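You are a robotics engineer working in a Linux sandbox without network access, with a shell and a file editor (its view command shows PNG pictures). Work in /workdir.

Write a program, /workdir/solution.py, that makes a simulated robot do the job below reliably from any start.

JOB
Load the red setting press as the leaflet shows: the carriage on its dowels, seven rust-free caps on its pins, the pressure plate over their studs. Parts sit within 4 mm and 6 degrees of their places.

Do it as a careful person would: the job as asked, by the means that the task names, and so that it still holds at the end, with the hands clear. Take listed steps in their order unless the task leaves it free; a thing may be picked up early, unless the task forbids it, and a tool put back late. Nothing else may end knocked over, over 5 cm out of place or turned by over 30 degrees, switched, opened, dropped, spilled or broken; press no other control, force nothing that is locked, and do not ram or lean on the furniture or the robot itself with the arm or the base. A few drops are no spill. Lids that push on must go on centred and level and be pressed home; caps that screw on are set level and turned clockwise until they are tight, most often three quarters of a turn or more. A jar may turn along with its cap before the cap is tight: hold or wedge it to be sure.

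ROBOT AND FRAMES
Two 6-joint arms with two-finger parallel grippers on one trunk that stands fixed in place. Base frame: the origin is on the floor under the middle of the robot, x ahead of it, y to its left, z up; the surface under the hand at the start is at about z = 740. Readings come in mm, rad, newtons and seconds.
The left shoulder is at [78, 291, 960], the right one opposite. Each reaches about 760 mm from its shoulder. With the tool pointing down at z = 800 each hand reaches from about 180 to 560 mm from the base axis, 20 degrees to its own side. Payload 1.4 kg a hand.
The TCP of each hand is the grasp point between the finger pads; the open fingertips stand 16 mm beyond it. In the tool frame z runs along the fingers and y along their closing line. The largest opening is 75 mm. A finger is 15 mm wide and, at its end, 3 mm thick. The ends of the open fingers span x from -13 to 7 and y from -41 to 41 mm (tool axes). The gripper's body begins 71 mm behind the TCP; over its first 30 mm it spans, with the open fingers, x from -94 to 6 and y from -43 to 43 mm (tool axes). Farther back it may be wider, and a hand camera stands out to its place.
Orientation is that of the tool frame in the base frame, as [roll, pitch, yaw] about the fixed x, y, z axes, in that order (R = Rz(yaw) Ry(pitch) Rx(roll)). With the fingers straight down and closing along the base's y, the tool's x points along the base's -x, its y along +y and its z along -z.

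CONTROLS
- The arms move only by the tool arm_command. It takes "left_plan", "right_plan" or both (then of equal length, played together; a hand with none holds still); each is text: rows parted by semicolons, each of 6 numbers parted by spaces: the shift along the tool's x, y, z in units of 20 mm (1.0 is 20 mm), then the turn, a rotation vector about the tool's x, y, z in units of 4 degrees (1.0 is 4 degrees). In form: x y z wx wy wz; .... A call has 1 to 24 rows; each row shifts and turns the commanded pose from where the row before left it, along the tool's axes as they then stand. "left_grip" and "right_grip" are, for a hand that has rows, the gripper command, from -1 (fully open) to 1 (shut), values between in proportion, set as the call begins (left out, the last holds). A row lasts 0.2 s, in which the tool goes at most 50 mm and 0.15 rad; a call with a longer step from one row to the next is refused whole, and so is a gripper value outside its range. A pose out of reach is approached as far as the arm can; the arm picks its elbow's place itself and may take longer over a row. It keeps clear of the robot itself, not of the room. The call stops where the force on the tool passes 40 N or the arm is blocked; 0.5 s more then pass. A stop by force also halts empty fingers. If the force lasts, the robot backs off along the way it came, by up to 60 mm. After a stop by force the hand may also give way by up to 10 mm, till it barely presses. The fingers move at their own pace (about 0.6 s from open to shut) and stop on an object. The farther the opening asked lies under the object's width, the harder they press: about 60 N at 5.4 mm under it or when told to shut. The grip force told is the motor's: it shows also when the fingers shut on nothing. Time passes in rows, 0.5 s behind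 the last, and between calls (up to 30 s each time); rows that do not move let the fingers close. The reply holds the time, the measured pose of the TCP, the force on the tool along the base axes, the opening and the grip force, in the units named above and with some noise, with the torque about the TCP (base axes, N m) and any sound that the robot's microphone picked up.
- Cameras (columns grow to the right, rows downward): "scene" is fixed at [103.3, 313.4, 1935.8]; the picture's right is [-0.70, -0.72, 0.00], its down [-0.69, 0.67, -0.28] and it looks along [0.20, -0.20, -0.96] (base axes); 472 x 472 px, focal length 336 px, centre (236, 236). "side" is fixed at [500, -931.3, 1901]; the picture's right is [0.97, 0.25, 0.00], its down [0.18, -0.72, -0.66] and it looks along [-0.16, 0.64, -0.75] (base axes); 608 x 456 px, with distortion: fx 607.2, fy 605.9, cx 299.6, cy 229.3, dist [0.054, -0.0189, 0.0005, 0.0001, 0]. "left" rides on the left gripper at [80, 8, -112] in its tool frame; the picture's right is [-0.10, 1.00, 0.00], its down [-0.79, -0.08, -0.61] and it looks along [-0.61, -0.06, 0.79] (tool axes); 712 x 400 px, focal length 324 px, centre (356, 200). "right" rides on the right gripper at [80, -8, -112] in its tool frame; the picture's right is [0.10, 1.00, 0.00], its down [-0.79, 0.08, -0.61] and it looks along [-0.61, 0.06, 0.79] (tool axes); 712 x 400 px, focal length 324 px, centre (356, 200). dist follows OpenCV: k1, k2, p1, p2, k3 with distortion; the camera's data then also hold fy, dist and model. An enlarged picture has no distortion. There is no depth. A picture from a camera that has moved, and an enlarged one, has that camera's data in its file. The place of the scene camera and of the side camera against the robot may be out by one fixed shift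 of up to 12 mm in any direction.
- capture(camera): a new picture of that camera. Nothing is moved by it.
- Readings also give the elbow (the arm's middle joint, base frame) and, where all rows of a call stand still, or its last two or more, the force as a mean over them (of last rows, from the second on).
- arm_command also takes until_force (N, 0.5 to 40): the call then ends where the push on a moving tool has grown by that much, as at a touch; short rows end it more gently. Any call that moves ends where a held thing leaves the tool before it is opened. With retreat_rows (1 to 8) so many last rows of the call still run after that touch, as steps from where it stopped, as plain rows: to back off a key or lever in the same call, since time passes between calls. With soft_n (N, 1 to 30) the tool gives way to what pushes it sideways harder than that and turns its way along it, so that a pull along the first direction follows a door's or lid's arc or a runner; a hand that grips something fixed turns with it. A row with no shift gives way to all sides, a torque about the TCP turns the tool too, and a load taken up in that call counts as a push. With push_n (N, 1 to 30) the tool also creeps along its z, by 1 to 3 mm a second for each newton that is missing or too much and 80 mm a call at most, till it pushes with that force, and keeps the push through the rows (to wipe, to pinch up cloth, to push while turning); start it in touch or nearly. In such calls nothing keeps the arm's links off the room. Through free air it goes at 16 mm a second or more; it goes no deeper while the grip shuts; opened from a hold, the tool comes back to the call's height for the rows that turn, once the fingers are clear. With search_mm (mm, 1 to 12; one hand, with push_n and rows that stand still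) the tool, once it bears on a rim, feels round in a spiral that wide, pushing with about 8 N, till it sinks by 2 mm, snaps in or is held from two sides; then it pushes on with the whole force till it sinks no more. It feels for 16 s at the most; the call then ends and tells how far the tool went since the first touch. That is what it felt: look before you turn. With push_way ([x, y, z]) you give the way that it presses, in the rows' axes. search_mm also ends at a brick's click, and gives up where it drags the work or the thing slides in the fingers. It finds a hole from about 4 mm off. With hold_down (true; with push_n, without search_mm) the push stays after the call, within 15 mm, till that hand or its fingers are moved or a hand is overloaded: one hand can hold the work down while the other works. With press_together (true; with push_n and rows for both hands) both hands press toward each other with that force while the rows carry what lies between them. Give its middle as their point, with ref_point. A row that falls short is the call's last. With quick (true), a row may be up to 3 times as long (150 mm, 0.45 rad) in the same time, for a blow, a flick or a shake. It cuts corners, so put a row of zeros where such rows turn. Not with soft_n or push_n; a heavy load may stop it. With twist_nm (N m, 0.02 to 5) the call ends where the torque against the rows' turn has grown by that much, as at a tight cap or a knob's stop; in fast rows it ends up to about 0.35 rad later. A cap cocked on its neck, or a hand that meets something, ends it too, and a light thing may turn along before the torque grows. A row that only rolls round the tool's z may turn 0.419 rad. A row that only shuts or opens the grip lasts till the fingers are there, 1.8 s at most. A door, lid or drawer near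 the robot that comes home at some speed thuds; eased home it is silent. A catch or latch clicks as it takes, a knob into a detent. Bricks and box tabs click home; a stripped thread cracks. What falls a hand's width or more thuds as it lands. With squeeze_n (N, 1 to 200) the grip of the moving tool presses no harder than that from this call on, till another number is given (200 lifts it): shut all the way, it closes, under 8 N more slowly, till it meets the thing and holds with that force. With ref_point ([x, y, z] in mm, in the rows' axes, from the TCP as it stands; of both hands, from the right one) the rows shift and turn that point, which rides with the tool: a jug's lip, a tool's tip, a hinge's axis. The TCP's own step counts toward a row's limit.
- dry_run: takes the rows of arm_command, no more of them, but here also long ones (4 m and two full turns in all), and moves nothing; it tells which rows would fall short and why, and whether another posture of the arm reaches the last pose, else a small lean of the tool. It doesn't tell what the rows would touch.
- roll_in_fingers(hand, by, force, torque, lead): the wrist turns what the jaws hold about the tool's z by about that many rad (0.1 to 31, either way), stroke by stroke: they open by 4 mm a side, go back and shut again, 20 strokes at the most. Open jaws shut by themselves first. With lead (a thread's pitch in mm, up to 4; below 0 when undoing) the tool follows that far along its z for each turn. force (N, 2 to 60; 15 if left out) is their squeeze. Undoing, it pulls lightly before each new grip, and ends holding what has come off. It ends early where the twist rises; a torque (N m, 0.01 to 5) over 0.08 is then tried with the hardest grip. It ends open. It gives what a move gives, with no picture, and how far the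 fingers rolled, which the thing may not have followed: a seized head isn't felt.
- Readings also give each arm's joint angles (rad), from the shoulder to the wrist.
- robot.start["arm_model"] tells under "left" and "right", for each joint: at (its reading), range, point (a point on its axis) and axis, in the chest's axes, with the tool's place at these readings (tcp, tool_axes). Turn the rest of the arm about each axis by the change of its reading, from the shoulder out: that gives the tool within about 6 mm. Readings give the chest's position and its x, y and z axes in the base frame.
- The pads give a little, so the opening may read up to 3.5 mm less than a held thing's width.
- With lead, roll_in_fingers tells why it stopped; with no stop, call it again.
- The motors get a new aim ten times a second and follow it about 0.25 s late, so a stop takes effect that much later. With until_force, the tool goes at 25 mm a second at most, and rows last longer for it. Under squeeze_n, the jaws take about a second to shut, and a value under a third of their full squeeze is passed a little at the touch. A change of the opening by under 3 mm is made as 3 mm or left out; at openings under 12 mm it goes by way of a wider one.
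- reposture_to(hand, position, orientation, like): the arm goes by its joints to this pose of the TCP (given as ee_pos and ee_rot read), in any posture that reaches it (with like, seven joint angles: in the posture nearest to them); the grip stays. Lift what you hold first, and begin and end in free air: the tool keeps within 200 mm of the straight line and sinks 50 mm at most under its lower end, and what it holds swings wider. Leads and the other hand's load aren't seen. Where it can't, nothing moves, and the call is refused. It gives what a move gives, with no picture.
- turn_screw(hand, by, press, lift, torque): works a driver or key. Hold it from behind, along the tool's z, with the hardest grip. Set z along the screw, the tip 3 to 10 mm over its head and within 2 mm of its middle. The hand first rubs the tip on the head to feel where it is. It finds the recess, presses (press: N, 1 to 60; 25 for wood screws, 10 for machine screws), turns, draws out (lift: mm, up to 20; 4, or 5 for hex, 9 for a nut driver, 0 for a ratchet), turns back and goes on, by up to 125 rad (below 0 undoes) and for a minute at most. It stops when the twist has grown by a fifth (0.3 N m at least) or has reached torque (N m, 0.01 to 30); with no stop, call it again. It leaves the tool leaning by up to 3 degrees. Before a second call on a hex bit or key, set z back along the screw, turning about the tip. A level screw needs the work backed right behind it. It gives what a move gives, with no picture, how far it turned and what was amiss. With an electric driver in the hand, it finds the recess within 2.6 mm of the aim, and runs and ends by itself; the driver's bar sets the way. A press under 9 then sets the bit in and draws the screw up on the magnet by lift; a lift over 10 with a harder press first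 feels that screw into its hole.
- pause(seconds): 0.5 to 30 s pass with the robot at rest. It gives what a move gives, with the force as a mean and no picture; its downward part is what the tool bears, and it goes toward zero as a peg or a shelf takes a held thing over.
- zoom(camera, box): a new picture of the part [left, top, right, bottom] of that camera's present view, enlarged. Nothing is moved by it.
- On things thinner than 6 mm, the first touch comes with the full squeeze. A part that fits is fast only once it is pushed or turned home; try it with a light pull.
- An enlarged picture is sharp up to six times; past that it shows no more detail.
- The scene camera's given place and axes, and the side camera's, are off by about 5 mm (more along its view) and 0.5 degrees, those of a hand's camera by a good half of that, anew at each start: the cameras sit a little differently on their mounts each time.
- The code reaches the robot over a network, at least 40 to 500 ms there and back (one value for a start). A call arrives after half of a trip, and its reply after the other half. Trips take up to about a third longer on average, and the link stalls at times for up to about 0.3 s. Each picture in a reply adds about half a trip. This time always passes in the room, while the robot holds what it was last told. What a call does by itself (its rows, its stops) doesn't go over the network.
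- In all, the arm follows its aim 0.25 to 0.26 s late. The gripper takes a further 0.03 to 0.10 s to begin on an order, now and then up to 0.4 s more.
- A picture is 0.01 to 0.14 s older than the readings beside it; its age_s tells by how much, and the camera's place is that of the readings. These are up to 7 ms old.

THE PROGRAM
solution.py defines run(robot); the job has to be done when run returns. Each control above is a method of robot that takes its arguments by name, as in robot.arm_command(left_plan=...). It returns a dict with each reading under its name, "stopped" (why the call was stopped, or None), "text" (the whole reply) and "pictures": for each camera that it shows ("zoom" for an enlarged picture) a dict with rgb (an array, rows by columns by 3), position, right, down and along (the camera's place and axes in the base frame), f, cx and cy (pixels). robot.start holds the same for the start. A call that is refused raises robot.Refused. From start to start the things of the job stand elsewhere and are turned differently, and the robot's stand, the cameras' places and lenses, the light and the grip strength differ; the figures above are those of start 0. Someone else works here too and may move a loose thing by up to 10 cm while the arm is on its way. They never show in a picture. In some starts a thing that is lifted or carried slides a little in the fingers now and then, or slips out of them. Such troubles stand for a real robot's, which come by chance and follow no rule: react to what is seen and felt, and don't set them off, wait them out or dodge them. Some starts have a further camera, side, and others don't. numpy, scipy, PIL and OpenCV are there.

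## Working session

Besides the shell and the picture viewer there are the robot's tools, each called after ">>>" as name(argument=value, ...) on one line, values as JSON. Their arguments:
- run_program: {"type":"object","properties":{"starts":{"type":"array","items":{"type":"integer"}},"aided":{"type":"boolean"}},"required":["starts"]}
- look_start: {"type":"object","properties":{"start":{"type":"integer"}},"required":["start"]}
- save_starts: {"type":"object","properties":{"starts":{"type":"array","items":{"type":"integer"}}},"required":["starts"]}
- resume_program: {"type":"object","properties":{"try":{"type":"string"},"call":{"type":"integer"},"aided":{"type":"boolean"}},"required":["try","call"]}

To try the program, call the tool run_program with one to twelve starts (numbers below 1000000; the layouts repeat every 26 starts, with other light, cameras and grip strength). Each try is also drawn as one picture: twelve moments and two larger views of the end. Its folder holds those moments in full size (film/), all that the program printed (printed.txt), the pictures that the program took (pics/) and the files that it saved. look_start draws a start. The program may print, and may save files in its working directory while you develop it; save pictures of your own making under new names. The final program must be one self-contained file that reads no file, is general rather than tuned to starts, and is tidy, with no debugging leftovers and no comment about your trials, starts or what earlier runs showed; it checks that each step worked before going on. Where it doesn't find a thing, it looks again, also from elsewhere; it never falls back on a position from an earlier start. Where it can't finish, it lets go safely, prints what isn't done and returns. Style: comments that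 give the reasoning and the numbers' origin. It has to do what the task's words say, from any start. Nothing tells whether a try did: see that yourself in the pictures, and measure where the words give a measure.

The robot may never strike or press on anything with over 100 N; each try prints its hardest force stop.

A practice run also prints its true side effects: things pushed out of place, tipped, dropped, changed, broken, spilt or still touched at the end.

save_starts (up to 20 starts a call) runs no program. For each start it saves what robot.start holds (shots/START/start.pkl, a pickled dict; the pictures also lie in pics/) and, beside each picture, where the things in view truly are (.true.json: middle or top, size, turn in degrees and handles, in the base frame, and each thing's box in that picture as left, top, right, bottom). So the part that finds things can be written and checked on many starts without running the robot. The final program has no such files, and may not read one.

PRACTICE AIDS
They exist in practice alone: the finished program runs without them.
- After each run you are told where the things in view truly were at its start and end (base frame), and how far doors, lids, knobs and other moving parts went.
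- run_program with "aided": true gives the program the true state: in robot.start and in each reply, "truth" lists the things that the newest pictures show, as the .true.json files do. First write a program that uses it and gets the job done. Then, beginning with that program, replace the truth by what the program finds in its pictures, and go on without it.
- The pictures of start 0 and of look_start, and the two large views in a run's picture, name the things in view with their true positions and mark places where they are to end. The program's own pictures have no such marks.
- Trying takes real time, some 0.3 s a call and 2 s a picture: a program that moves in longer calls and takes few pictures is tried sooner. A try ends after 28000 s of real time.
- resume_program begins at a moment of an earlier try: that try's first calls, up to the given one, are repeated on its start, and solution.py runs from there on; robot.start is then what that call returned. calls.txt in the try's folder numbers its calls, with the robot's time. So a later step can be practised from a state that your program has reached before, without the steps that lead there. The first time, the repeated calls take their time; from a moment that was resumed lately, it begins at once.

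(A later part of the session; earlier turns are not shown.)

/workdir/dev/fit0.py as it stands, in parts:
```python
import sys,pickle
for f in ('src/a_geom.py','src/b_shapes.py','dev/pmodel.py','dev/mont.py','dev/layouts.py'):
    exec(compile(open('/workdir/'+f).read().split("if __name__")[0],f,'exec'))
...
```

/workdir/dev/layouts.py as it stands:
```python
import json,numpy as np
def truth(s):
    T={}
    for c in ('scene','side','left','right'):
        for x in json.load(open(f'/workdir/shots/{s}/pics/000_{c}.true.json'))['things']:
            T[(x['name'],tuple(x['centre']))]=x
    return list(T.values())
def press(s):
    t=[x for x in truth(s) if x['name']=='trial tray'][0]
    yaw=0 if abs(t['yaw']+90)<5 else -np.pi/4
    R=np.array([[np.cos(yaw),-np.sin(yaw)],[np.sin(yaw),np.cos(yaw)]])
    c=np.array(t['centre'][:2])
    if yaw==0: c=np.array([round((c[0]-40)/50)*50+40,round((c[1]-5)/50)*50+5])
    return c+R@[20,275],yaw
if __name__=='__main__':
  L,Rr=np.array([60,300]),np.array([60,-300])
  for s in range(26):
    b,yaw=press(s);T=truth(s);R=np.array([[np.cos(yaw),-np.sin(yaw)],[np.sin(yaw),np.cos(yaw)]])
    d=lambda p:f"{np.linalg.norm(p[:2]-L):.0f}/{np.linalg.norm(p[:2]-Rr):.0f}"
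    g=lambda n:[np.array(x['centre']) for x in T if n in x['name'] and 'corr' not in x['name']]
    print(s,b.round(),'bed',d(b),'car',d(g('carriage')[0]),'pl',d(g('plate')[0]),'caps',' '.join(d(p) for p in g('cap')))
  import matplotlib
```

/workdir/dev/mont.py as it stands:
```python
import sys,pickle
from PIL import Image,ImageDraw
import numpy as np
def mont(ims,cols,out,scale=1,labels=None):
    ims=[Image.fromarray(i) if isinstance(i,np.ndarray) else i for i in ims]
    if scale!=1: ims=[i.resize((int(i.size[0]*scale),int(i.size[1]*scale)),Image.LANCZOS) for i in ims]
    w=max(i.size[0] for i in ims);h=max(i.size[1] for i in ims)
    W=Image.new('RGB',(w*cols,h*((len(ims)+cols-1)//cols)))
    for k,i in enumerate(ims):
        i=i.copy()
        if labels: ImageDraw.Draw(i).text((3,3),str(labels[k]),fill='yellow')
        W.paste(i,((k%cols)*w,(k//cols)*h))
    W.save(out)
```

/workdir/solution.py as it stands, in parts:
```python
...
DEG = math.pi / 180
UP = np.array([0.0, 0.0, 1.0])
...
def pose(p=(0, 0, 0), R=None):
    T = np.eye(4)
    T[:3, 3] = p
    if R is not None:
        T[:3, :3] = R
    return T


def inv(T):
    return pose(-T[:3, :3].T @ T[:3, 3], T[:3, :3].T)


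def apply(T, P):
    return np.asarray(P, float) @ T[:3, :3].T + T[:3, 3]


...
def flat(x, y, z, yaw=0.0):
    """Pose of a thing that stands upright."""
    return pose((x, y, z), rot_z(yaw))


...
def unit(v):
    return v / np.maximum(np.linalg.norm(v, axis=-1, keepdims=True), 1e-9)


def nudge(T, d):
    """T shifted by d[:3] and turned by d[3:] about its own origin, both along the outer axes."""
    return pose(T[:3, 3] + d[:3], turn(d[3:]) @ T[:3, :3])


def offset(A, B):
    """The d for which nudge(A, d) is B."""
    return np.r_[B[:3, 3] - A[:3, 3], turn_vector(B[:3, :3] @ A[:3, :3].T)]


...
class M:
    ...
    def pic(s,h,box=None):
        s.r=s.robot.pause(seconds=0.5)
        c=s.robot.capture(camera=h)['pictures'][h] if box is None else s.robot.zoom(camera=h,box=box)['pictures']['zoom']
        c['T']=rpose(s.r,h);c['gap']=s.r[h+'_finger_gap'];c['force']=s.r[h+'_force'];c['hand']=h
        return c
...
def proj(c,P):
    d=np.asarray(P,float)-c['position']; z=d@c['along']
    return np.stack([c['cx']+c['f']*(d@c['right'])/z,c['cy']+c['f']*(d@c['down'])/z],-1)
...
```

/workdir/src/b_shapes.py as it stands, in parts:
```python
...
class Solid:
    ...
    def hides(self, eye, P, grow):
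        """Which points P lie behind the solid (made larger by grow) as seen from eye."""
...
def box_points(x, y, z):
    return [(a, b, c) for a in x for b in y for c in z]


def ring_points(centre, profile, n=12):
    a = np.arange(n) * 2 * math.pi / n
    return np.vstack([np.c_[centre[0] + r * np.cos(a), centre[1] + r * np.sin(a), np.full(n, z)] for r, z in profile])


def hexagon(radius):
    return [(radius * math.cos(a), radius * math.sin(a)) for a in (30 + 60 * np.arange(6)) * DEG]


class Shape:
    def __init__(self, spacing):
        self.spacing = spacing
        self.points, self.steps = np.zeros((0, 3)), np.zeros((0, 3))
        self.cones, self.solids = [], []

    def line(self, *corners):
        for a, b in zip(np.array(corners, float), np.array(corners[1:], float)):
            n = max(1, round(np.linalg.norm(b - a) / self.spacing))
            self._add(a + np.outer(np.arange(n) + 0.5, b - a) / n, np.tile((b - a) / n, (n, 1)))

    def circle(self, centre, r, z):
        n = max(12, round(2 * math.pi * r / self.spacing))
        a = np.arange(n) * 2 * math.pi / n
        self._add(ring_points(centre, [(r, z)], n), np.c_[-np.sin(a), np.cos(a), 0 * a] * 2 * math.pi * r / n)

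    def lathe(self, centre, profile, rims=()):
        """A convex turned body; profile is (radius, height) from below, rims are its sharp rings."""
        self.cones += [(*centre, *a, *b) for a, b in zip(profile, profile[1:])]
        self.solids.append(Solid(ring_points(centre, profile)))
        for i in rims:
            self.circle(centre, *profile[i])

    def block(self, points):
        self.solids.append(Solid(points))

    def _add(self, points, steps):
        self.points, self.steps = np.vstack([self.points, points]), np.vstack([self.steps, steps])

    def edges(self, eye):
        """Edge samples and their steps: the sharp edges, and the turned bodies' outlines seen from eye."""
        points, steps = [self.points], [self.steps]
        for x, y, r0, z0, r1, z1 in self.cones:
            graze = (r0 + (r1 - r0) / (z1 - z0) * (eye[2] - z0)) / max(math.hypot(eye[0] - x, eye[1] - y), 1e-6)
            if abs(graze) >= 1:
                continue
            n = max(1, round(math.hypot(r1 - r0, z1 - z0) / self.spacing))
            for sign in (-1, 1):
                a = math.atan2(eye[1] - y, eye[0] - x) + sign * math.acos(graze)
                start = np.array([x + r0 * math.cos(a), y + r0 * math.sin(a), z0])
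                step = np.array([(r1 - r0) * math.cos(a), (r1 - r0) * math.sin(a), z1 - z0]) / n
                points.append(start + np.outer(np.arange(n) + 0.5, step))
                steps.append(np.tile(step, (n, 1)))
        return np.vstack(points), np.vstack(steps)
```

```bash
cd /workdir && python3 - <<'E'
s=open('src/b_shapes.py').read()
s=s.replace('''        self.cones, self.solids = [], []
''','''        self.cones, self.bends, self.solids = [], [], []
''')
s=s.replace('''    def circle(self, centre, r, z):
        n = max(12, round(2 * math.pi * r / self.spacing))
        a = np.arange(n) * 2 * math.pi / n
        self._add(ring_points(centre, [(r, z)], n), np.c_[-np.sin(a), np.cos(a), 0 * a] * 2 * math.pi * r / n)
''','''    def circle(self, centre, r, z):
        self._add(*self._ring(centre, r, z))
''')
s=s.replace('''        for i in rims:
            self.circle(centre, *profile[i])
''','''        for i in rims:
            self.circle(centre, *profile[i])
        for i in set(range(1, len(profile) - 1)) - set(rims):
            points, steps = self._ring(centre, *profile[i])
            out = np.cross(unit(steps), UP)
            faces = [out * (b[1] - a[1]) - UP * (b[0] - a[0]) for a, b in (profile[i - 1:i + 1], profile[i:i + 2])]
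            self.bends.append((points, steps, *faces))
''')
s=s.replace('''    def _add(self, points, steps):''','''    def _ring(self, centre, r, z):
        n = max(12, round(2 * math.pi * r / self.spacing))
        a = np.arange(n) * 2 * math.pi / n
        return ring_points(centre, [(r, z)], n), np.c_[-np.sin(a), np.cos(a), 0 * a] * 2 * math.pi * r / n

    def _add(self, points, steps):''')
s=s.replace('''        return np.vstack(points), np.vstack(steps)''','''        for ring, step, below, above in self.bends:
            outline = ((eye - ring) * below).sum(1) * ((eye - ring) * above).sum(1) < 0
            points.append(ring[outline])
            steps.append(step[outline])
        return np.vstack(points), np.vstack(steps)''')
open('src/b_shapes.py','w').write(s)
E
cat > src/c_things.py <<'E'


# ======================================================================================
# The things.  Their sizes are measured in the hand cameras' pictures.  Each frame has its
# origin in the middle of the thing's underside; the press's lies on the table under the centre
# pin's place, with x toward its rear and y toward its left.
# ======================================================================================
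TABLE = 740.0
BED, DOWEL_TOP, COLLAR, PIN_TOP = 33.8, 52.0, 12.8, 59.0
CAP_RADIUS, CAP_SHOULDER, CAP_TOP, STUD_RADIUS = 18.3, 63.0, 78.0, 7.3
TRAY_HALF, TRAY_FLOOR = (131.0, 68.0), 6.0
PINS = [(0.0, 0.0)] + hexagon(50.0)


def press_shape():
    s = Shape(4.0)
    front, head, rear, inner, outer, base = -105.6, 141.7, 273.0, 139.5, 151.4, 22.0
    for x, y, z in (((-80, 88), (-88, 88), (base, BED)),                  # bed
                    ((head, rear), (-outer, outer), (251, 276)),          # head
                    ((177, 228), (-25, 25), (276, 390))):                 # cylinder
        s.line(*[(x[i], y[j], z[1]) for i, j in ((0, 0), (1, 0), (1, 1), (0, 1), (0, 0))])
        s.block(box_points(x, y, z))
    s.block(box_points((front, rear), (-outer, outer), (0, base)))
    s.block(box_points((rear - 12, rear), (-outer, outer), (0, 251)))
    s.block(ring_points((200, 0), [(56, 160), (56, 251)]))                # ram
    s.block(box_points((185, 220), (-150, -25), (276, 380)))              # room for the hose
    s.line((front, -outer, 0), (front, outer, 0))
    s.line((front, -inner, base), (front, inner, base))
    for k in (-1, 1):
        s.lathe((52, 66 * k), [(3, BED), (3, DOWEL_TOP)], [1])
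        s.circle((-68.3, 76.8 * k), 4, BED)                               # screw heads
        s.circle((-90.4, 116.1 * k), 5, base + 0.5)
        s.circle((113, 116.1 * k), 5, base + 0.5)
        s.block([(x, y * k, z) for y in (inner, outer)                    # side wall
                 for x, z in ((front, 0), (front, 85), (head, 251), (rear, 251), (rear, 0))])
        for y in (inner, outer):
            s.line((front, y * k, base), (front, y * k, 85), (head, y * k, 251))
        s.line((front, inner * k, 85), (front, outer * k, 85))
        s.line((front, outer * k, 0), (rear, outer * k, 0), (rear, outer * k, 276))
        s.line((front, inner * k, base), (rear - 12, inner * k, base))
        s.line(*[(x, 128.4 * k, z) for x, z in ((218.6, 61.3), (-56, 61.3), (-56, 71.8), (218.6, 71.8))])
        s.block(box_points((-56, 218.6), (129 * k, inner * k), (61.3, 71.8)))     # lamp strip
        s.line(*[(x, y * k, 29) for x, y in ((240, 52.1), (94, 52.1), (94, 64.3), (240, 64.3))])   # rail
        s.block(ring_points((205, 82 * k), [(9, base), (9, 251)], 6))     # post
    return s


def carriage_shape():
    s = Shape(2.5)
    rim = [(68, -78), (68, 78), (-12, 78), (-68, 40), (-68, -40), (-12, -78)]
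    s.line(*[(*c, 5) for c in rim + rim[:1]])
    s.block([(*c, z) for c in rim for z in (0, 5)])
    for k in (-1, 1):
        s.circle((52, 66 * k), 5, 5)
    for c in PINS:
        s.lathe(c, [(18, 5), (18, COLLAR)], [0, 1])
        s.lathe(c, [(13.7, COLLAR), (13.7, 37.5), (5.5, PIN_TOP)], [1, 2])
    return s


def plate_shape():
    s = Shape(2.5)
    s.lathe((0, 0), [(68, 0), (68, 6.5)], [0, 1])
    for c in PINS[1:]:
        s.circle(c, 9.8, 6.5)
    s.lathe((0, 0), [(15, 6.5), (15, 36)], [0, 1])
    return s


def cap_shape():
    s = Shape(2.0)
    s.lathe((0, 0), [(CAP_RADIUS, 0), (CAP_RADIUS, 52), (15.7, 58.6), (10.4, CAP_SHOULDER)], [0])
    s.lathe((0, 0), [(STUD_RADIUS, CAP_SHOULDER), (STUD_RADIUS, CAP_TOP)], [0, 1])
    return s


def tray_shape():
    s = Shape(4.0)
    x, y = TRAY_HALF
    for z in (0, 30):
        s.line((-x, -y, z), (x, -y, z), (x, y, z), (-x, y, z), (-x, -y, z))
    s.block(box_points((-x, x), (-y, y), (0, 30)))
    return s


def bench_shape():
    """What stands round the press, in the press's frame; it is only kept clear of."""
    s = Shape(4.0)
    s.block(box_points((-228, 468), (-548, 652), (-40, 0)))               # table top
    s.block(box_points((468, 600), (-1000, 1000), (-40, 900)))            # wall
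    s.block([(x, y, z) for y in (190, 625) for x, z in ((200, 0), (330, 320), (468, 320), (468, 0))])   # leaflet
    s.block(box_points((265, 445), (-385, -255), (0, 25)))                # calculator
    s.block(box_points((355, 445), (-525, -435), (0, 260)))               # radio
    s.block(box_points((-228, 468), (-1000, -585), (-40, 80)))            # the next bench with its crate
    return s


def trunk_shape():
    """The board that carries the arms and the mast behind it, in the base frame."""
    s = Shape(4.0)
    s.block(box_points((-60, 180), (-420, 420), (853, 895)))
    s.block(box_points((-50, 30), (-40, 40), (895, 2000)))
    return s


# A finger's cross sections in the tool frame: z, least x, thickness.  Its straight edge is at x = 6.
FINGER = np.array([(16, -7.5, 3), (-11, -32, 7.6), (-45, -70, 22), (-64, -94, 28)])


def gripper_shape(gap):
    s = Shape(2.5)
    for k in (-1, 1):
        y = lambda t: k * (gap / 2 + t)
        s.line((-53.7, y(2.6), -36), (-7.5, y(0.1), 15.6), (5.9, y(0), 15.6), (5.9, y(2.9), 15.6),
               (5.9, y(7.65), -11), (5.9, y(21.9), -45))
        for pair in zip(FINGER, FINGER[1:]):
            s.block([p for z, x, t in pair for p in box_points((x, 6), (y(0), y(t)), (z,))])
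    s.block(box_points((-94, 6), (-80, 80), (-100, -64)))
    return s


SHAPES = {"press": press_shape(), "carriage": carriage_shape(), "plate": plate_shape(), "cap": cap_shape(),
          "tray": tray_shape(), "bench": bench_shape(), "trunk": trunk_shape()}
E
cat > src/d_vision.py <<'E'


# ======================================================================================
# Vision: a shape's edges are laid onto the edges of a picture.
# ======================================================================================
def camera_pose(data):
    axes = np.array([data["right"], data["down"], data["along"]], float).T
    return pose(data["position"], Rotation.from_matrix(axes).as_matrix())


class Picture:
    def __init__(self, data, camera):
        self.camera, self.rgb = camera, np.ascontiguousarray(data["rgb"][..., :3])
        self.f, self.centre = data["f"], np.array([data["cx"], data["cy"]])
        if np.any(data.get("dist", 0)):
            lens = lambda fy: np.array([[self.f, 0, data["cx"] - 0.5], [0, fy, data["cy"] - 0.5], [0, 0, 1]])
            self.rgb = cv2.undistort(self.rgb, lens(data.get("fy", self.f)), np.array(data["dist"], float),
                                     None, lens(self.f))
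        self.size = np.array(self.rgb.shape[1::-1])
        self.image = cv2.GaussianBlur(self.rgb.astype(np.float32), (0, 0), 0.7)
        self.slopes = [cv2.Sobel(self.image, -1, *d) / 8 for d in ((1, 0), (0, 1))]
        # Most of a picture is plain, so its median slope is its grain; an edge has to stand out from that.
        self.faint = 2.0 + 2.5 * float(np.median(np.sqrt((self.slopes[0] ** 2).mean(2))))
        self._maps = {}

    def pixels(self, Q):
        return self.centre + self.f * Q[..., :2] / np.maximum(Q[..., 2:], 1.0)

    def shows(self, Q, border=3):
        u = self.pixels(Q)
        return (Q[..., 2] > 20) & (u > border).all(-1) & (u < self.size - border).all(-1)

    def edge_strength(self, u, normals, blur):
        """How much edge with these normals lies near the pixels u (last but one axis: the samples)."""
        if not self._maps:
            g = np.array([((self.slopes[0] * math.cos(a) + self.slopes[1] * math.sin(a)) ** 2).mean(2)
                          for a in np.arange(8) * math.pi / 8])
            g = g / (g + self.faint ** 2)
            self._maps[0] = np.maximum(g - np.roll(g, 4, 0), 0)       # texture, strong both ways, cancels
        if blur not in self._maps:
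            self._maps[blur] = np.array([np.pad(cv2.GaussianBlur(m, (0, 0), blur), 1) for m in self._maps[0]])
        way = np.round(np.arctan2(normals[:, 1], normals[:, 0]) * 8 / math.pi).astype(int) % 8
        v = np.clip(u + 1, 0, self.size + 1).astype(np.int32)
        return self._maps[blur][way, v[..., 1], v[..., 0]]

    def crossings(self, u, normals, reach):
        """Offsets and strengths (0 to 1) of the edges that cross each normal within reach pixels."""
        along = np.arange(-reach - 1, reach + 1.01, 0.5)
        profile = 0
        for aside in (-1, 0, 1):
            at = u[:, None] - 0.5 + along[:, None] * normals[:, None] + aside * normals[:, None, ::-1] * (1, -1)
            profile = profile + cv2.remap(self.image, at.astype(np.float32), None, cv2.INTER_LINEAR,
                                          borderMode=cv2.BORDER_REPLICATE) / 3
        slope = np.sqrt(((profile[:, 2:] - profile[:, :-2]) ** 2).mean(2))
        a, b, c = slope[:, :-2], slope[:, 1:-1], slope[:, 2:]
        peak = (b > a) & (b >= c)
        return (along[2:-2] + peak * 0.25 * (a - c) / np.minimum(a - 2 * b + c, -1e-6),
                peak * b ** 2 / (b ** 2 + self.faint ** 2))


def unhidden(Q, blockers):
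    """Which points of the camera's frame no blocker (shape, pose in that frame, growth) hides."""
    free = np.ones(len(Q), bool)
    for shape, X, grow in blockers:
        back = inv(X)
        local = apply(back, Q)
        for solid in shape.solids:
            i = np.flatnonzero(free)
            free[i[solid.hides(back[:3, 3], local[i], grow)]] = False
    return free


class Outline:
    """The edge samples that a picture should show of a shape at the pose X in the camera's frame."""

    def __init__(self, picture, shape, X, blockers=(), border=3):
        self.picture = picture
        points, steps = shape.edges(inv(X)[:3, 3])
        Q = apply(X, points)
        keep = unhidden(Q, [(shape, X, -0.5)])
        whole = keep.sum()
        keep &= picture.shows(Q, border)
        keep[keep] = unhidden(Q[keep], blockers)
        self.points, self.steps, self.share = points[keep], steps[keep], keep.sum() / max(whole, 1)
        self.put(X)

    def put(self, X):
        """Pixels, normals, weights (one for 4 pixels of edge) and the pixels' rates for a nudge of X."""
        self.X, Q, half = X, apply(X, self.points), self.steps @ X[:3, :3].T / 2
        self.u = self.picture.pixels(Q)
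        run = self.picture.pixels(Q + half) - self.picture.pixels(Q - half)
        self.normals = unit(run)[:, ::-1] * (-1, 1)
        self.weights = np.minimum(1.0, np.linalg.norm(run, axis=1) / 4)
        depth = np.maximum(Q[:, 2, None, None], 1.0)
        shift = (np.eye(2, 3) - Q[:, :2, None] * UP / depth) * self.picture.f / depth
        self.rates = np.concatenate([shift, np.cross((Q - X[:3, 3])[:, None], shift)], 2)

    def guesses(self, spread):
        """The few best poses on a grid over 3 sigma of spread, and the grid's step in pixels."""
        root = np.linalg.cholesky(spread)
        moves = self.rates @ root
        size, ways = np.linalg.eigh(np.einsum("nij,nik->jk", moves, moves) / len(moves))
        size, step = np.sqrt(np.maximum(size, 1e-9)), 2.0
        while np.prod(2 * np.round(3 * size / step) + 1) > 12000:
            step += 1.0
        axes = [np.arange(-n, n + 1) * step / s for n, s in zip(np.round(3 * size / step), size)]
        grid = np.stack(np.meshgrid(*axes), -1).reshape(-1, 6)
        grid = grid[np.linalg.norm(grid, axis=1) < 3.6]
        some = slice(None, None, 1 + len(moves) // 250)
        u = self.u[some] + np.einsum("nij,gj->gni", moves[some] @ ways, grid, optimize=True)
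        merit = self.picture.edge_strength(u, self.normals[some], 0.6 * step) @ self.weights[some]
        merit *= 1 - 0.01 * (grid ** 2).sum(1)
        found = []
        while len(found) < 4 and merit.max() > 0.6 * (found[0][0] if found else 0):
            best = grid[merit.argmax()]
            found.append((merit.max(), nudge(self.X, root @ ways @ best)))
            merit[np.linalg.norm((grid - best) * size, axis=1) < 2.1 * step] = 0
        return [X for _, X in found] or [self.X], step

    def settle(self, prior, spread, widths):
        """Pulls the samples onto the picture's edges, with a catch range (pixels) that narrows."""
        stiffness = np.linalg.inv(spread)
        for width in widths:
            at, strength = self.picture.crossings(self.u, self.normals, int(3 * width) + 1)
            J, d, back = np.einsum("ni,nij->nj", self.normals, self.rates), np.zeros(6), offset(prior, self.X)
            for _ in range(4):
                near = strength * np.exp(-0.5 * ((at - (J @ d)[:, None]) / width) ** 2)
                total = near.sum(1) + 1e-9
                miss = (near * at).sum(1) / total
                pull = J.T * (self.weights * total / (total + 0.15) / width ** 2)
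                d = np.linalg.solve(pull @ J + stiffness, pull @ miss - stiffness @ back)
            self.put(nudge(self.X, d))
        # score: the share of the outline that lies on an edge; info and rest: what the picture alone says.
        self.score = float(near.max(1) @ self.weights / self.weights.sum())
        self.info = pull @ J + np.diag([1e-5] * 3 + [1e-1] * 3)
        self.rest = np.linalg.solve(self.info, pull @ (miss - J @ d))
        return self


def fit(picture, shape, X, spread, blockers):
    """The best Outline near the pose X, which is known to the covariance spread; None if too little shows."""
    first = Outline(picture, shape, X, blockers)
    if first.weights.sum() < 15:
        return None
    guesses, step = first.guesses(spread)
    best = None
    for guess in guesses:
        first.put(guess)
        first.settle(X, spread, [w for w in (7, 5, 3.5, 2.5, 1.7) if w <= step])
        again = Outline(picture, shape, first.X, blockers)
        if again.weights.sum() >= 15:
            again.settle(X, spread, (1.3, 1.0, 1.0))
            d = offset(X, again.X)
            again.surprise = float(d @ np.linalg.solve(spread, d))
            again.merit = again.score - 0.005 * again.surprise
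            if best is None or again.merit > best.merit:
                best = again
    return best


def scan(picture, shape, places, yaws, count):
    """The likeliest upright poses of a shape among places (rows of x, y, z) and yaws."""
    view = inv(picture.camera.world())
    places = places[picture.shows(apply(view, places), 0)]
    if not len(places):
        return []
    distance = np.linalg.norm(apply(view, places), axis=1).mean()
    merit, turned = np.zeros(len(places)), np.zeros(len(places))
    # Within a tile of a tenth of the distance the outline keeps its form.
    tiles = np.unique(np.round(places / (0.1 * distance)), axis=0, return_inverse=True)[1].ravel()
    for tile in range(tiles.max() + 1):
        i = np.flatnonzero(tiles == tile)
        middle = places[i].mean(0)
        for yaw in yaws:
            o = Outline(picture, shape, view @ flat(*middle, yaw), border=-1e4)
            some = slice(None, None, 1 + len(o.u) // 150)
            if len(o.u) < 10:
                continue
            Q = apply(o.X, o.points[some]) + ((places[i] - middle) @ view[:3, :3].T)[:, None]
            m = picture.edge_strength(picture.pixels(Q), o.normals[some], 2.0) @ o.weights[some]
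            m /= o.weights[some].sum()
            turned[i] = np.where(m > merit[i], yaw, turned[i])
            merit[i] = np.maximum(m, merit[i])
    found = []
    while len(found) < count and merit.max() > 0:
        i = merit.argmax()
        found.append(flat(*places[i], turned[i]))
        merit[np.linalg.norm(places - places[i], axis=1) < 22] = 0
    return found
E
cat > src/e_belief.py <<'E'


# ======================================================================================
# Belief: one Kalman filter over the arms' errors, the cameras' places and the things' poses.
# Only relative poses are ever seen, so they have to share one covariance.
# ======================================================================================
def skew(p):
    return np.cross(np.eye(3), p)


class Belief:
    def __init__(self):
        self.P, self.parts = np.zeros((0, 0)), []

    def add(self, part, sigma):
        part.index = len(self.P) + np.arange(len(sigma))
        self.P = np.pad(self.P, (0, len(sigma)))
        self.parts.append(part)
        self.forget(part.index, sigma)

    def forget(self, index, sigma, keep=0.0):
        self.P[index] *= keep
        self.P[:, index] *= keep
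        self.P[index, index] += (1 - keep ** 2) * np.square(sigma)

    def seen_from(self, camera, frame):
        """A frame's pose in a camera's frame, and its rates for the state."""
        C, T = camera.world(), frame.world()
        J = frame.twists() - camera.twists()
        return inv(C) @ T, np.vstack([C[:3, :3].T @ (J[:3] - skew(T[:3, 3]) @ J[3:]), C[:3, :3].T @ J[3:]])

    def predict(self, camera, frame):
        X, H = self.seen_from(camera, frame)
        return X, H @ self.P @ H.T + np.diag(np.square([0.3] * 3 + [0.002] * 3))

    def measure(self, camera, frame, outline):
        # Neighbouring samples share their errors, and the shapes are only good to 0.2 mm and 0.1 degree.
        noise = 3 * np.linalg.inv(outline.info) + np.diag(np.square([0.2] * 3 + [0.1 * DEG] * 3))
        done = np.zeros(len(self.P))
        for _ in range(3):
            X, H = self.seen_from(camera, frame)
            gain = self.P @ H.T @ np.linalg.inv(H @ self.P @ H.T + noise)
            change = gain @ (offset(X, outline.X) + outline.rest + H @ done)
            for part in self.parts:
                part.shift((change - done)[part.index])
            done = change
        self.P = self.P - gain @ H @ self.P
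        self.P = (self.P + self.P.T) / 2


class Frame:
    """An uncertain pose: in the base frame, or in the tool frame of the arm that it rides on."""

    def __init__(self, belief, T, sigma, arm=None):
        self.belief, self.T, self.arm = belief, T, arm
        belief.add(self, sigma)

    def put(self, T, sigma, arm=None):
        self.T, self.arm = T, arm
        self.belief.forget(self.index, sigma)

    def shift(self, d):
        self.T = nudge(self.T, d)

    def world(self):
        return self.arm.tool() @ self.T if self.arm else self.T

    def twists(self):
        """The frame's motion (shift at the base's origin, turn) for each number of the state."""
        J = self.arm.twists() if self.arm else np.zeros((6, len(self.belief.P)))
        R = self.arm.tool()[:3, :3] if self.arm else np.eye(3)
        J[:, self.index] = np.block([[R, skew(self.world()[:3, 3]) @ R], [0 * R, R]])
        return J


def sigma(shift, height, lean, yaw):
    """Standard deviations of a pose, from mm and degrees."""
    return np.array([shift, shift, height, lean * DEG, lean * DEG, yaw * DEG])
E
cat > dev/env.py <<'E'
import sys,pickle,glob,time,json
for f in sorted(glob.glob('/workdir/src/[a-z]_*.py'))+['/workdir/dev/mont.py','/workdir/dev/layouts.py']:
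    exec(compile(open(f).read().split("if __name__")[0],f,'exec'))
np.set_printoptions(precision=2,suppress=True,linewidth=170)
def draw(pic,outlines,scale=1):
    im=cv2.resize(pic.rgb,None,fx=scale,fy=scale,interpolation=cv2.INTER_CUBIC)
    for o in outlines:
        if o is None: continue
        for p in o.u: cv2.circle(im,(int((p[0]*scale-.5)*16),int((p[1]*scale-.5)*16)),11,(0,255,0),-1,cv2.LINE_AA,4)
    return im
E
python3 -c "
exec(open('dev/env.py').read())
g=pickle.load(open('runs/008_start3/geo.pkl','rb'))
print(type(g), list(g)[:50] if isinstance(g,dict) else len(g))
for k,v in g.items():
    print(k,type(v), list(v) if isinstance(v,dict) else (len(v),list(v[0]) if isinstance(v[0],dict) else '')); 
" | cut -c1-220 | head -20; sed -n '/^def run/,$p' runs/008_start3/solution.py
```

```text
<class 'dict'> ['scene_bed', 'side_bed', 'scene_car', 'side_car', 'scene_plate', 'side_plate', 'scene_press', 'side_press', 'carA', 'left0', 'left1', 'left2', 'left3', 'left4', 'left5', 'left6', 'left7', 'left8', 'left9'
scene_bed <class 'dict'> ['position', 'right', 'down', 'along', 'f', 'cx', 'cy', 'age_s', 'rgb']
side_bed <class 'dict'> ['position', 'right', 'down', 'along', 'f', 'cx', 'cy', 'age_s', 'rgb']
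scene_car <class 'dict'> ['position', 'right', 'down', 'along', 'f', 'cx', 'cy', 'age_s', 'rgb']
side_car <class 'dict'> ['position', 'right', 'down', 'along', 'f', 'cx', 'cy', 'age_s', 'rgb']
scene_plate <class 'dict'> ['position', 'right', 'down', 'along', 'f', 'cx', 'cy', 'age_s', 'rgb']
side_plate <class 'dict'> ['position', 'right', 'down', 'along', 'f', 'cx', 'cy', 'age_s', 'rgb']
scene_press <class 'dict'> ['position', 'right', 'down', 'along', 'f', 'cx', 'cy', 'age_s', 'rgb']
side_press <class 'dict'> ['position', 'right', 'down', 'along', 'f', 'cx', 'cy', 'age_s', 'rgb']
carA <class 'dict'> ['position', 'right', 'down', 'along', 'f', 'cx', 'cy', 'age_s', 'rgb', 'T', 'gap', 'force', 'hand']
left0 <class 'dict'> ['position', 'right', 'down', 'along', 'f', 'cx', 'cy', 'age_s', 'rgb', 'T', 'gap', 'force', 'hand']
left1 <class 'dict'> ['position', 'right', 'down', 'along', 'f', 'cx', 'cy', 'age_s', 'rgb', 'T', 'gap', 'force', 'hand']
left2 <class 'dict'> ['position', 'right', 'down', 'along', 'f', 'cx', 'cy', 'age_s', 'rgb', 'T', 'gap', 'force', 'hand']
left3 <class 'dict'> ['position', 'right', 'down', 'along', 'f', 'cx', 'cy', 'age_s', 'rgb', 'T', 'gap', 'force', 'hand']
left4 <class 'dict'> ['position', 'right', 'down', 'along', 'f', 'cx', 'cy', 'age_s', 'rgb', 'T', 'gap', 'force', 'hand']
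left5 <class 'dict'> ['position', 'right', 'down', 'along', 'f', 'cx', 'cy', 'age_s', 'rgb', 'T', 'gap', 'force', 'hand']
left6 <class 'dict'> ['position', 'right', 'down', 'along', 'f', 'cx', 'cy', 'age_s', 'rgb', 'T', 'gap', 'force', 'hand']
left7 <class 'dict'> ['position', 'right', 'down', 'along', 'f', 'cx', 'cy', 'age_s', 'rgb', 'T', 'gap', 'force', 'hand']
left8 <class 'dict'> ['position', 'right', 'down', 'along', 'f', 'cx', 'cy', 'age_s', 'rgb', 'T', 'gap', 'force', 'hand']
left9 <class 'dict'> ['position', 'right', 'down', 'along', 'f', 'cx', 'cy', 'age_s', 'rgb', 'T', 'gap', 'force', 'hand']
def run(robot):
    S=robot.start['pictures']; out={}; m=M(robot)
    tr={t['name']:np.array(t['centre']) for t in robot.start['truth']}
    bed=tr['trial tray']+[20,275,0]; bed[2]=0
    rng=np.random.default_rng(1)
    park={'left':([230,480,990],40,10),'right':([230,-480,990],-40,10)}
    for h in HANDS: m.go(h,*park[h])
    for n,P,s in [('bed',bed+[20,0,760],300),('car',tr['setting carriage'],240),('plate',tr['pressure plate'],240),('press',bed+[80,0,880],520)]:
        out['scene_'+n]=zoomat(robot,'scene',S['scene'],P,s)
        out['side_'+n]=zoomat(robot,'side',S['side'],P,s)
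    c=tr['setting carriage']
    m.go('left',[c[0]-60,c[1],900],0,20); out['carA']=m.pic('left')
    if c[0]>400:
        m.go('left',[c[0]-70,c[1],845],0,50); out['carB']=m.pic('left'); out['carBz']=m.pic('left',[206,0,506,168])
        m.go('left',[c[0]-60,c[1],950],0,20)
        b=tr['blue datum cap']
        m.go('right',[b[0]-20,b[1],930],10,20); m.go('right',[b[0]-10,b[1],845],10,42)
        out['capB']=m.pic('right'); out['capBz']=m.pic('right',[176,0,536,202])
        m.go('right',[b[0]-20,b[1],990],10,20);m.go('right',*park['right'])
    for h in HANDS:
        m.go(h,[300,bed[1]+(100 if h=='left' else -100),990],0,15)
        k=0
        while k<14:
            p=bed+rng.uniform([-130,-50,900],[30,50,970]);hd=rng.uniform(-45,45);tl=rng.uniform(-5,35)
            if not ok(h,pose(p,tool_axes(hd*DEG,tl*DEG))): continue
            m.go(h,p,hd,tl); out[f'{h}{k}']=m.pic(h); k+=1
        m.go(h,[300,bed[1]+(100 if h=='left' else -100),990],0,15)
        m.go(h,*park[h])
    out['truth']=robot.start['truth']
    pickle.dump(out,open('geo.pkl','wb'))
```

```bash
cd /workdir && wc -l src/*.py dev/env.py && python3 -c "
exec(open('dev/env.py').read())
g=pickle.load(open('runs/008_start3/geo.pkl','rb'))
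s=pickle.load(open('shots/3/start.pkl','rb'))
for k in ('scene_bed','scene_car','side_bed'):
    print(k,g[k]['position'],g[k]['along'],g[k]['right'],g[k]['f'],g[k]['cx'],g[k]['cy'],g[k]['rgb'].shape)
for k in ('scene','side'):
    c=s['pictures'][k];print(k,c['position'],c['along'],c['right'],c['f'],c['cx'],c['cy'],[x for x in c])
print([k for k in s])
print(s['left_ee_pos'],s['left_ee_rot'],s['left_joint angles'])
"; sed -n 1,12p runs/008_start3/calls.txt | cut -c1-250
```

```text
  135 src/a_geom.py
  107 src/b_shapes.py
  123 src/c_things.py
  189 src/d_vision.py
   78 src/e_belief.py
   10 dev/env.py
  642 total
scene_bed [ -24.5  -13.1 2260.4] [ 0.29  0.05 -0.95] [ 0.15 -0.99  0.  ] 2488.7 182.8 297.7 (472, 472, 3)
scene_car [ -24.5  -13.1 2260.4] [ 0.29  0.05 -0.95] [ 0.15 -0.99  0.  ] 3069.4 949.2 204.5 (472, 472, 3)
side_bed [ 583.7 -654.6 1612.7] [-0.21  0.63 -0.75] [0.95 0.32 0.  ] 1645.6 123.7 144.4 (454, 608, 3)
scene [ -24.5  -13.1 2260.4] [ 0.29  0.05 -0.95] [ 0.15 -0.99  0.  ] 585.3 236.0 236.0 ['position', 'right', 'down', 'along', 'f', 'cx', 'cy', 'age_s', 'rgb']
side [ 583.7 -654.6 1612.7] [-0.21  0.63 -0.75] [0.95 0.32 0.  ] 471.0 299.6 229.3 ['position', 'right', 'down', 'along', 'f', 'cx', 'cy', 'fy', 'dist', 'model', 'age_s', 'rgb']
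['stopped', 'text', 'clock', 'left_ee_pos', 'left_ee_rot', 'left_force', 'left_torque', 'left_finger_gap', 'left_grasp_force', 'left_joint angles', 'left_elbow', 'right_ee_pos', 'right_ee_rot', 'right_force', 'right_torque', 'right_finger_gap', 'right_grasp_force', 'right_joint angles', 'right_elbow', 'chest position', 'chest axes', 'pictures', 'arm_model']
[259.6, 84.6, 1014.4] [-3.136, 0.0, 3.14] [0.721, 0.209, 0.0, 1.456, 1.473, 1.566, 0.721]
1 3.6 s arm_command
2 7.2 s arm_command
3 7.6 s zoom
4 8.3 s zoom
5 9.0 s zoom
6 9.6 s zoom
7 10.4 s zoom
8 11.2 s zoom
9 11.8 s zoom
10 12.5 s zoom
11 14.8 s arm_command
12 16.3 s pause
```

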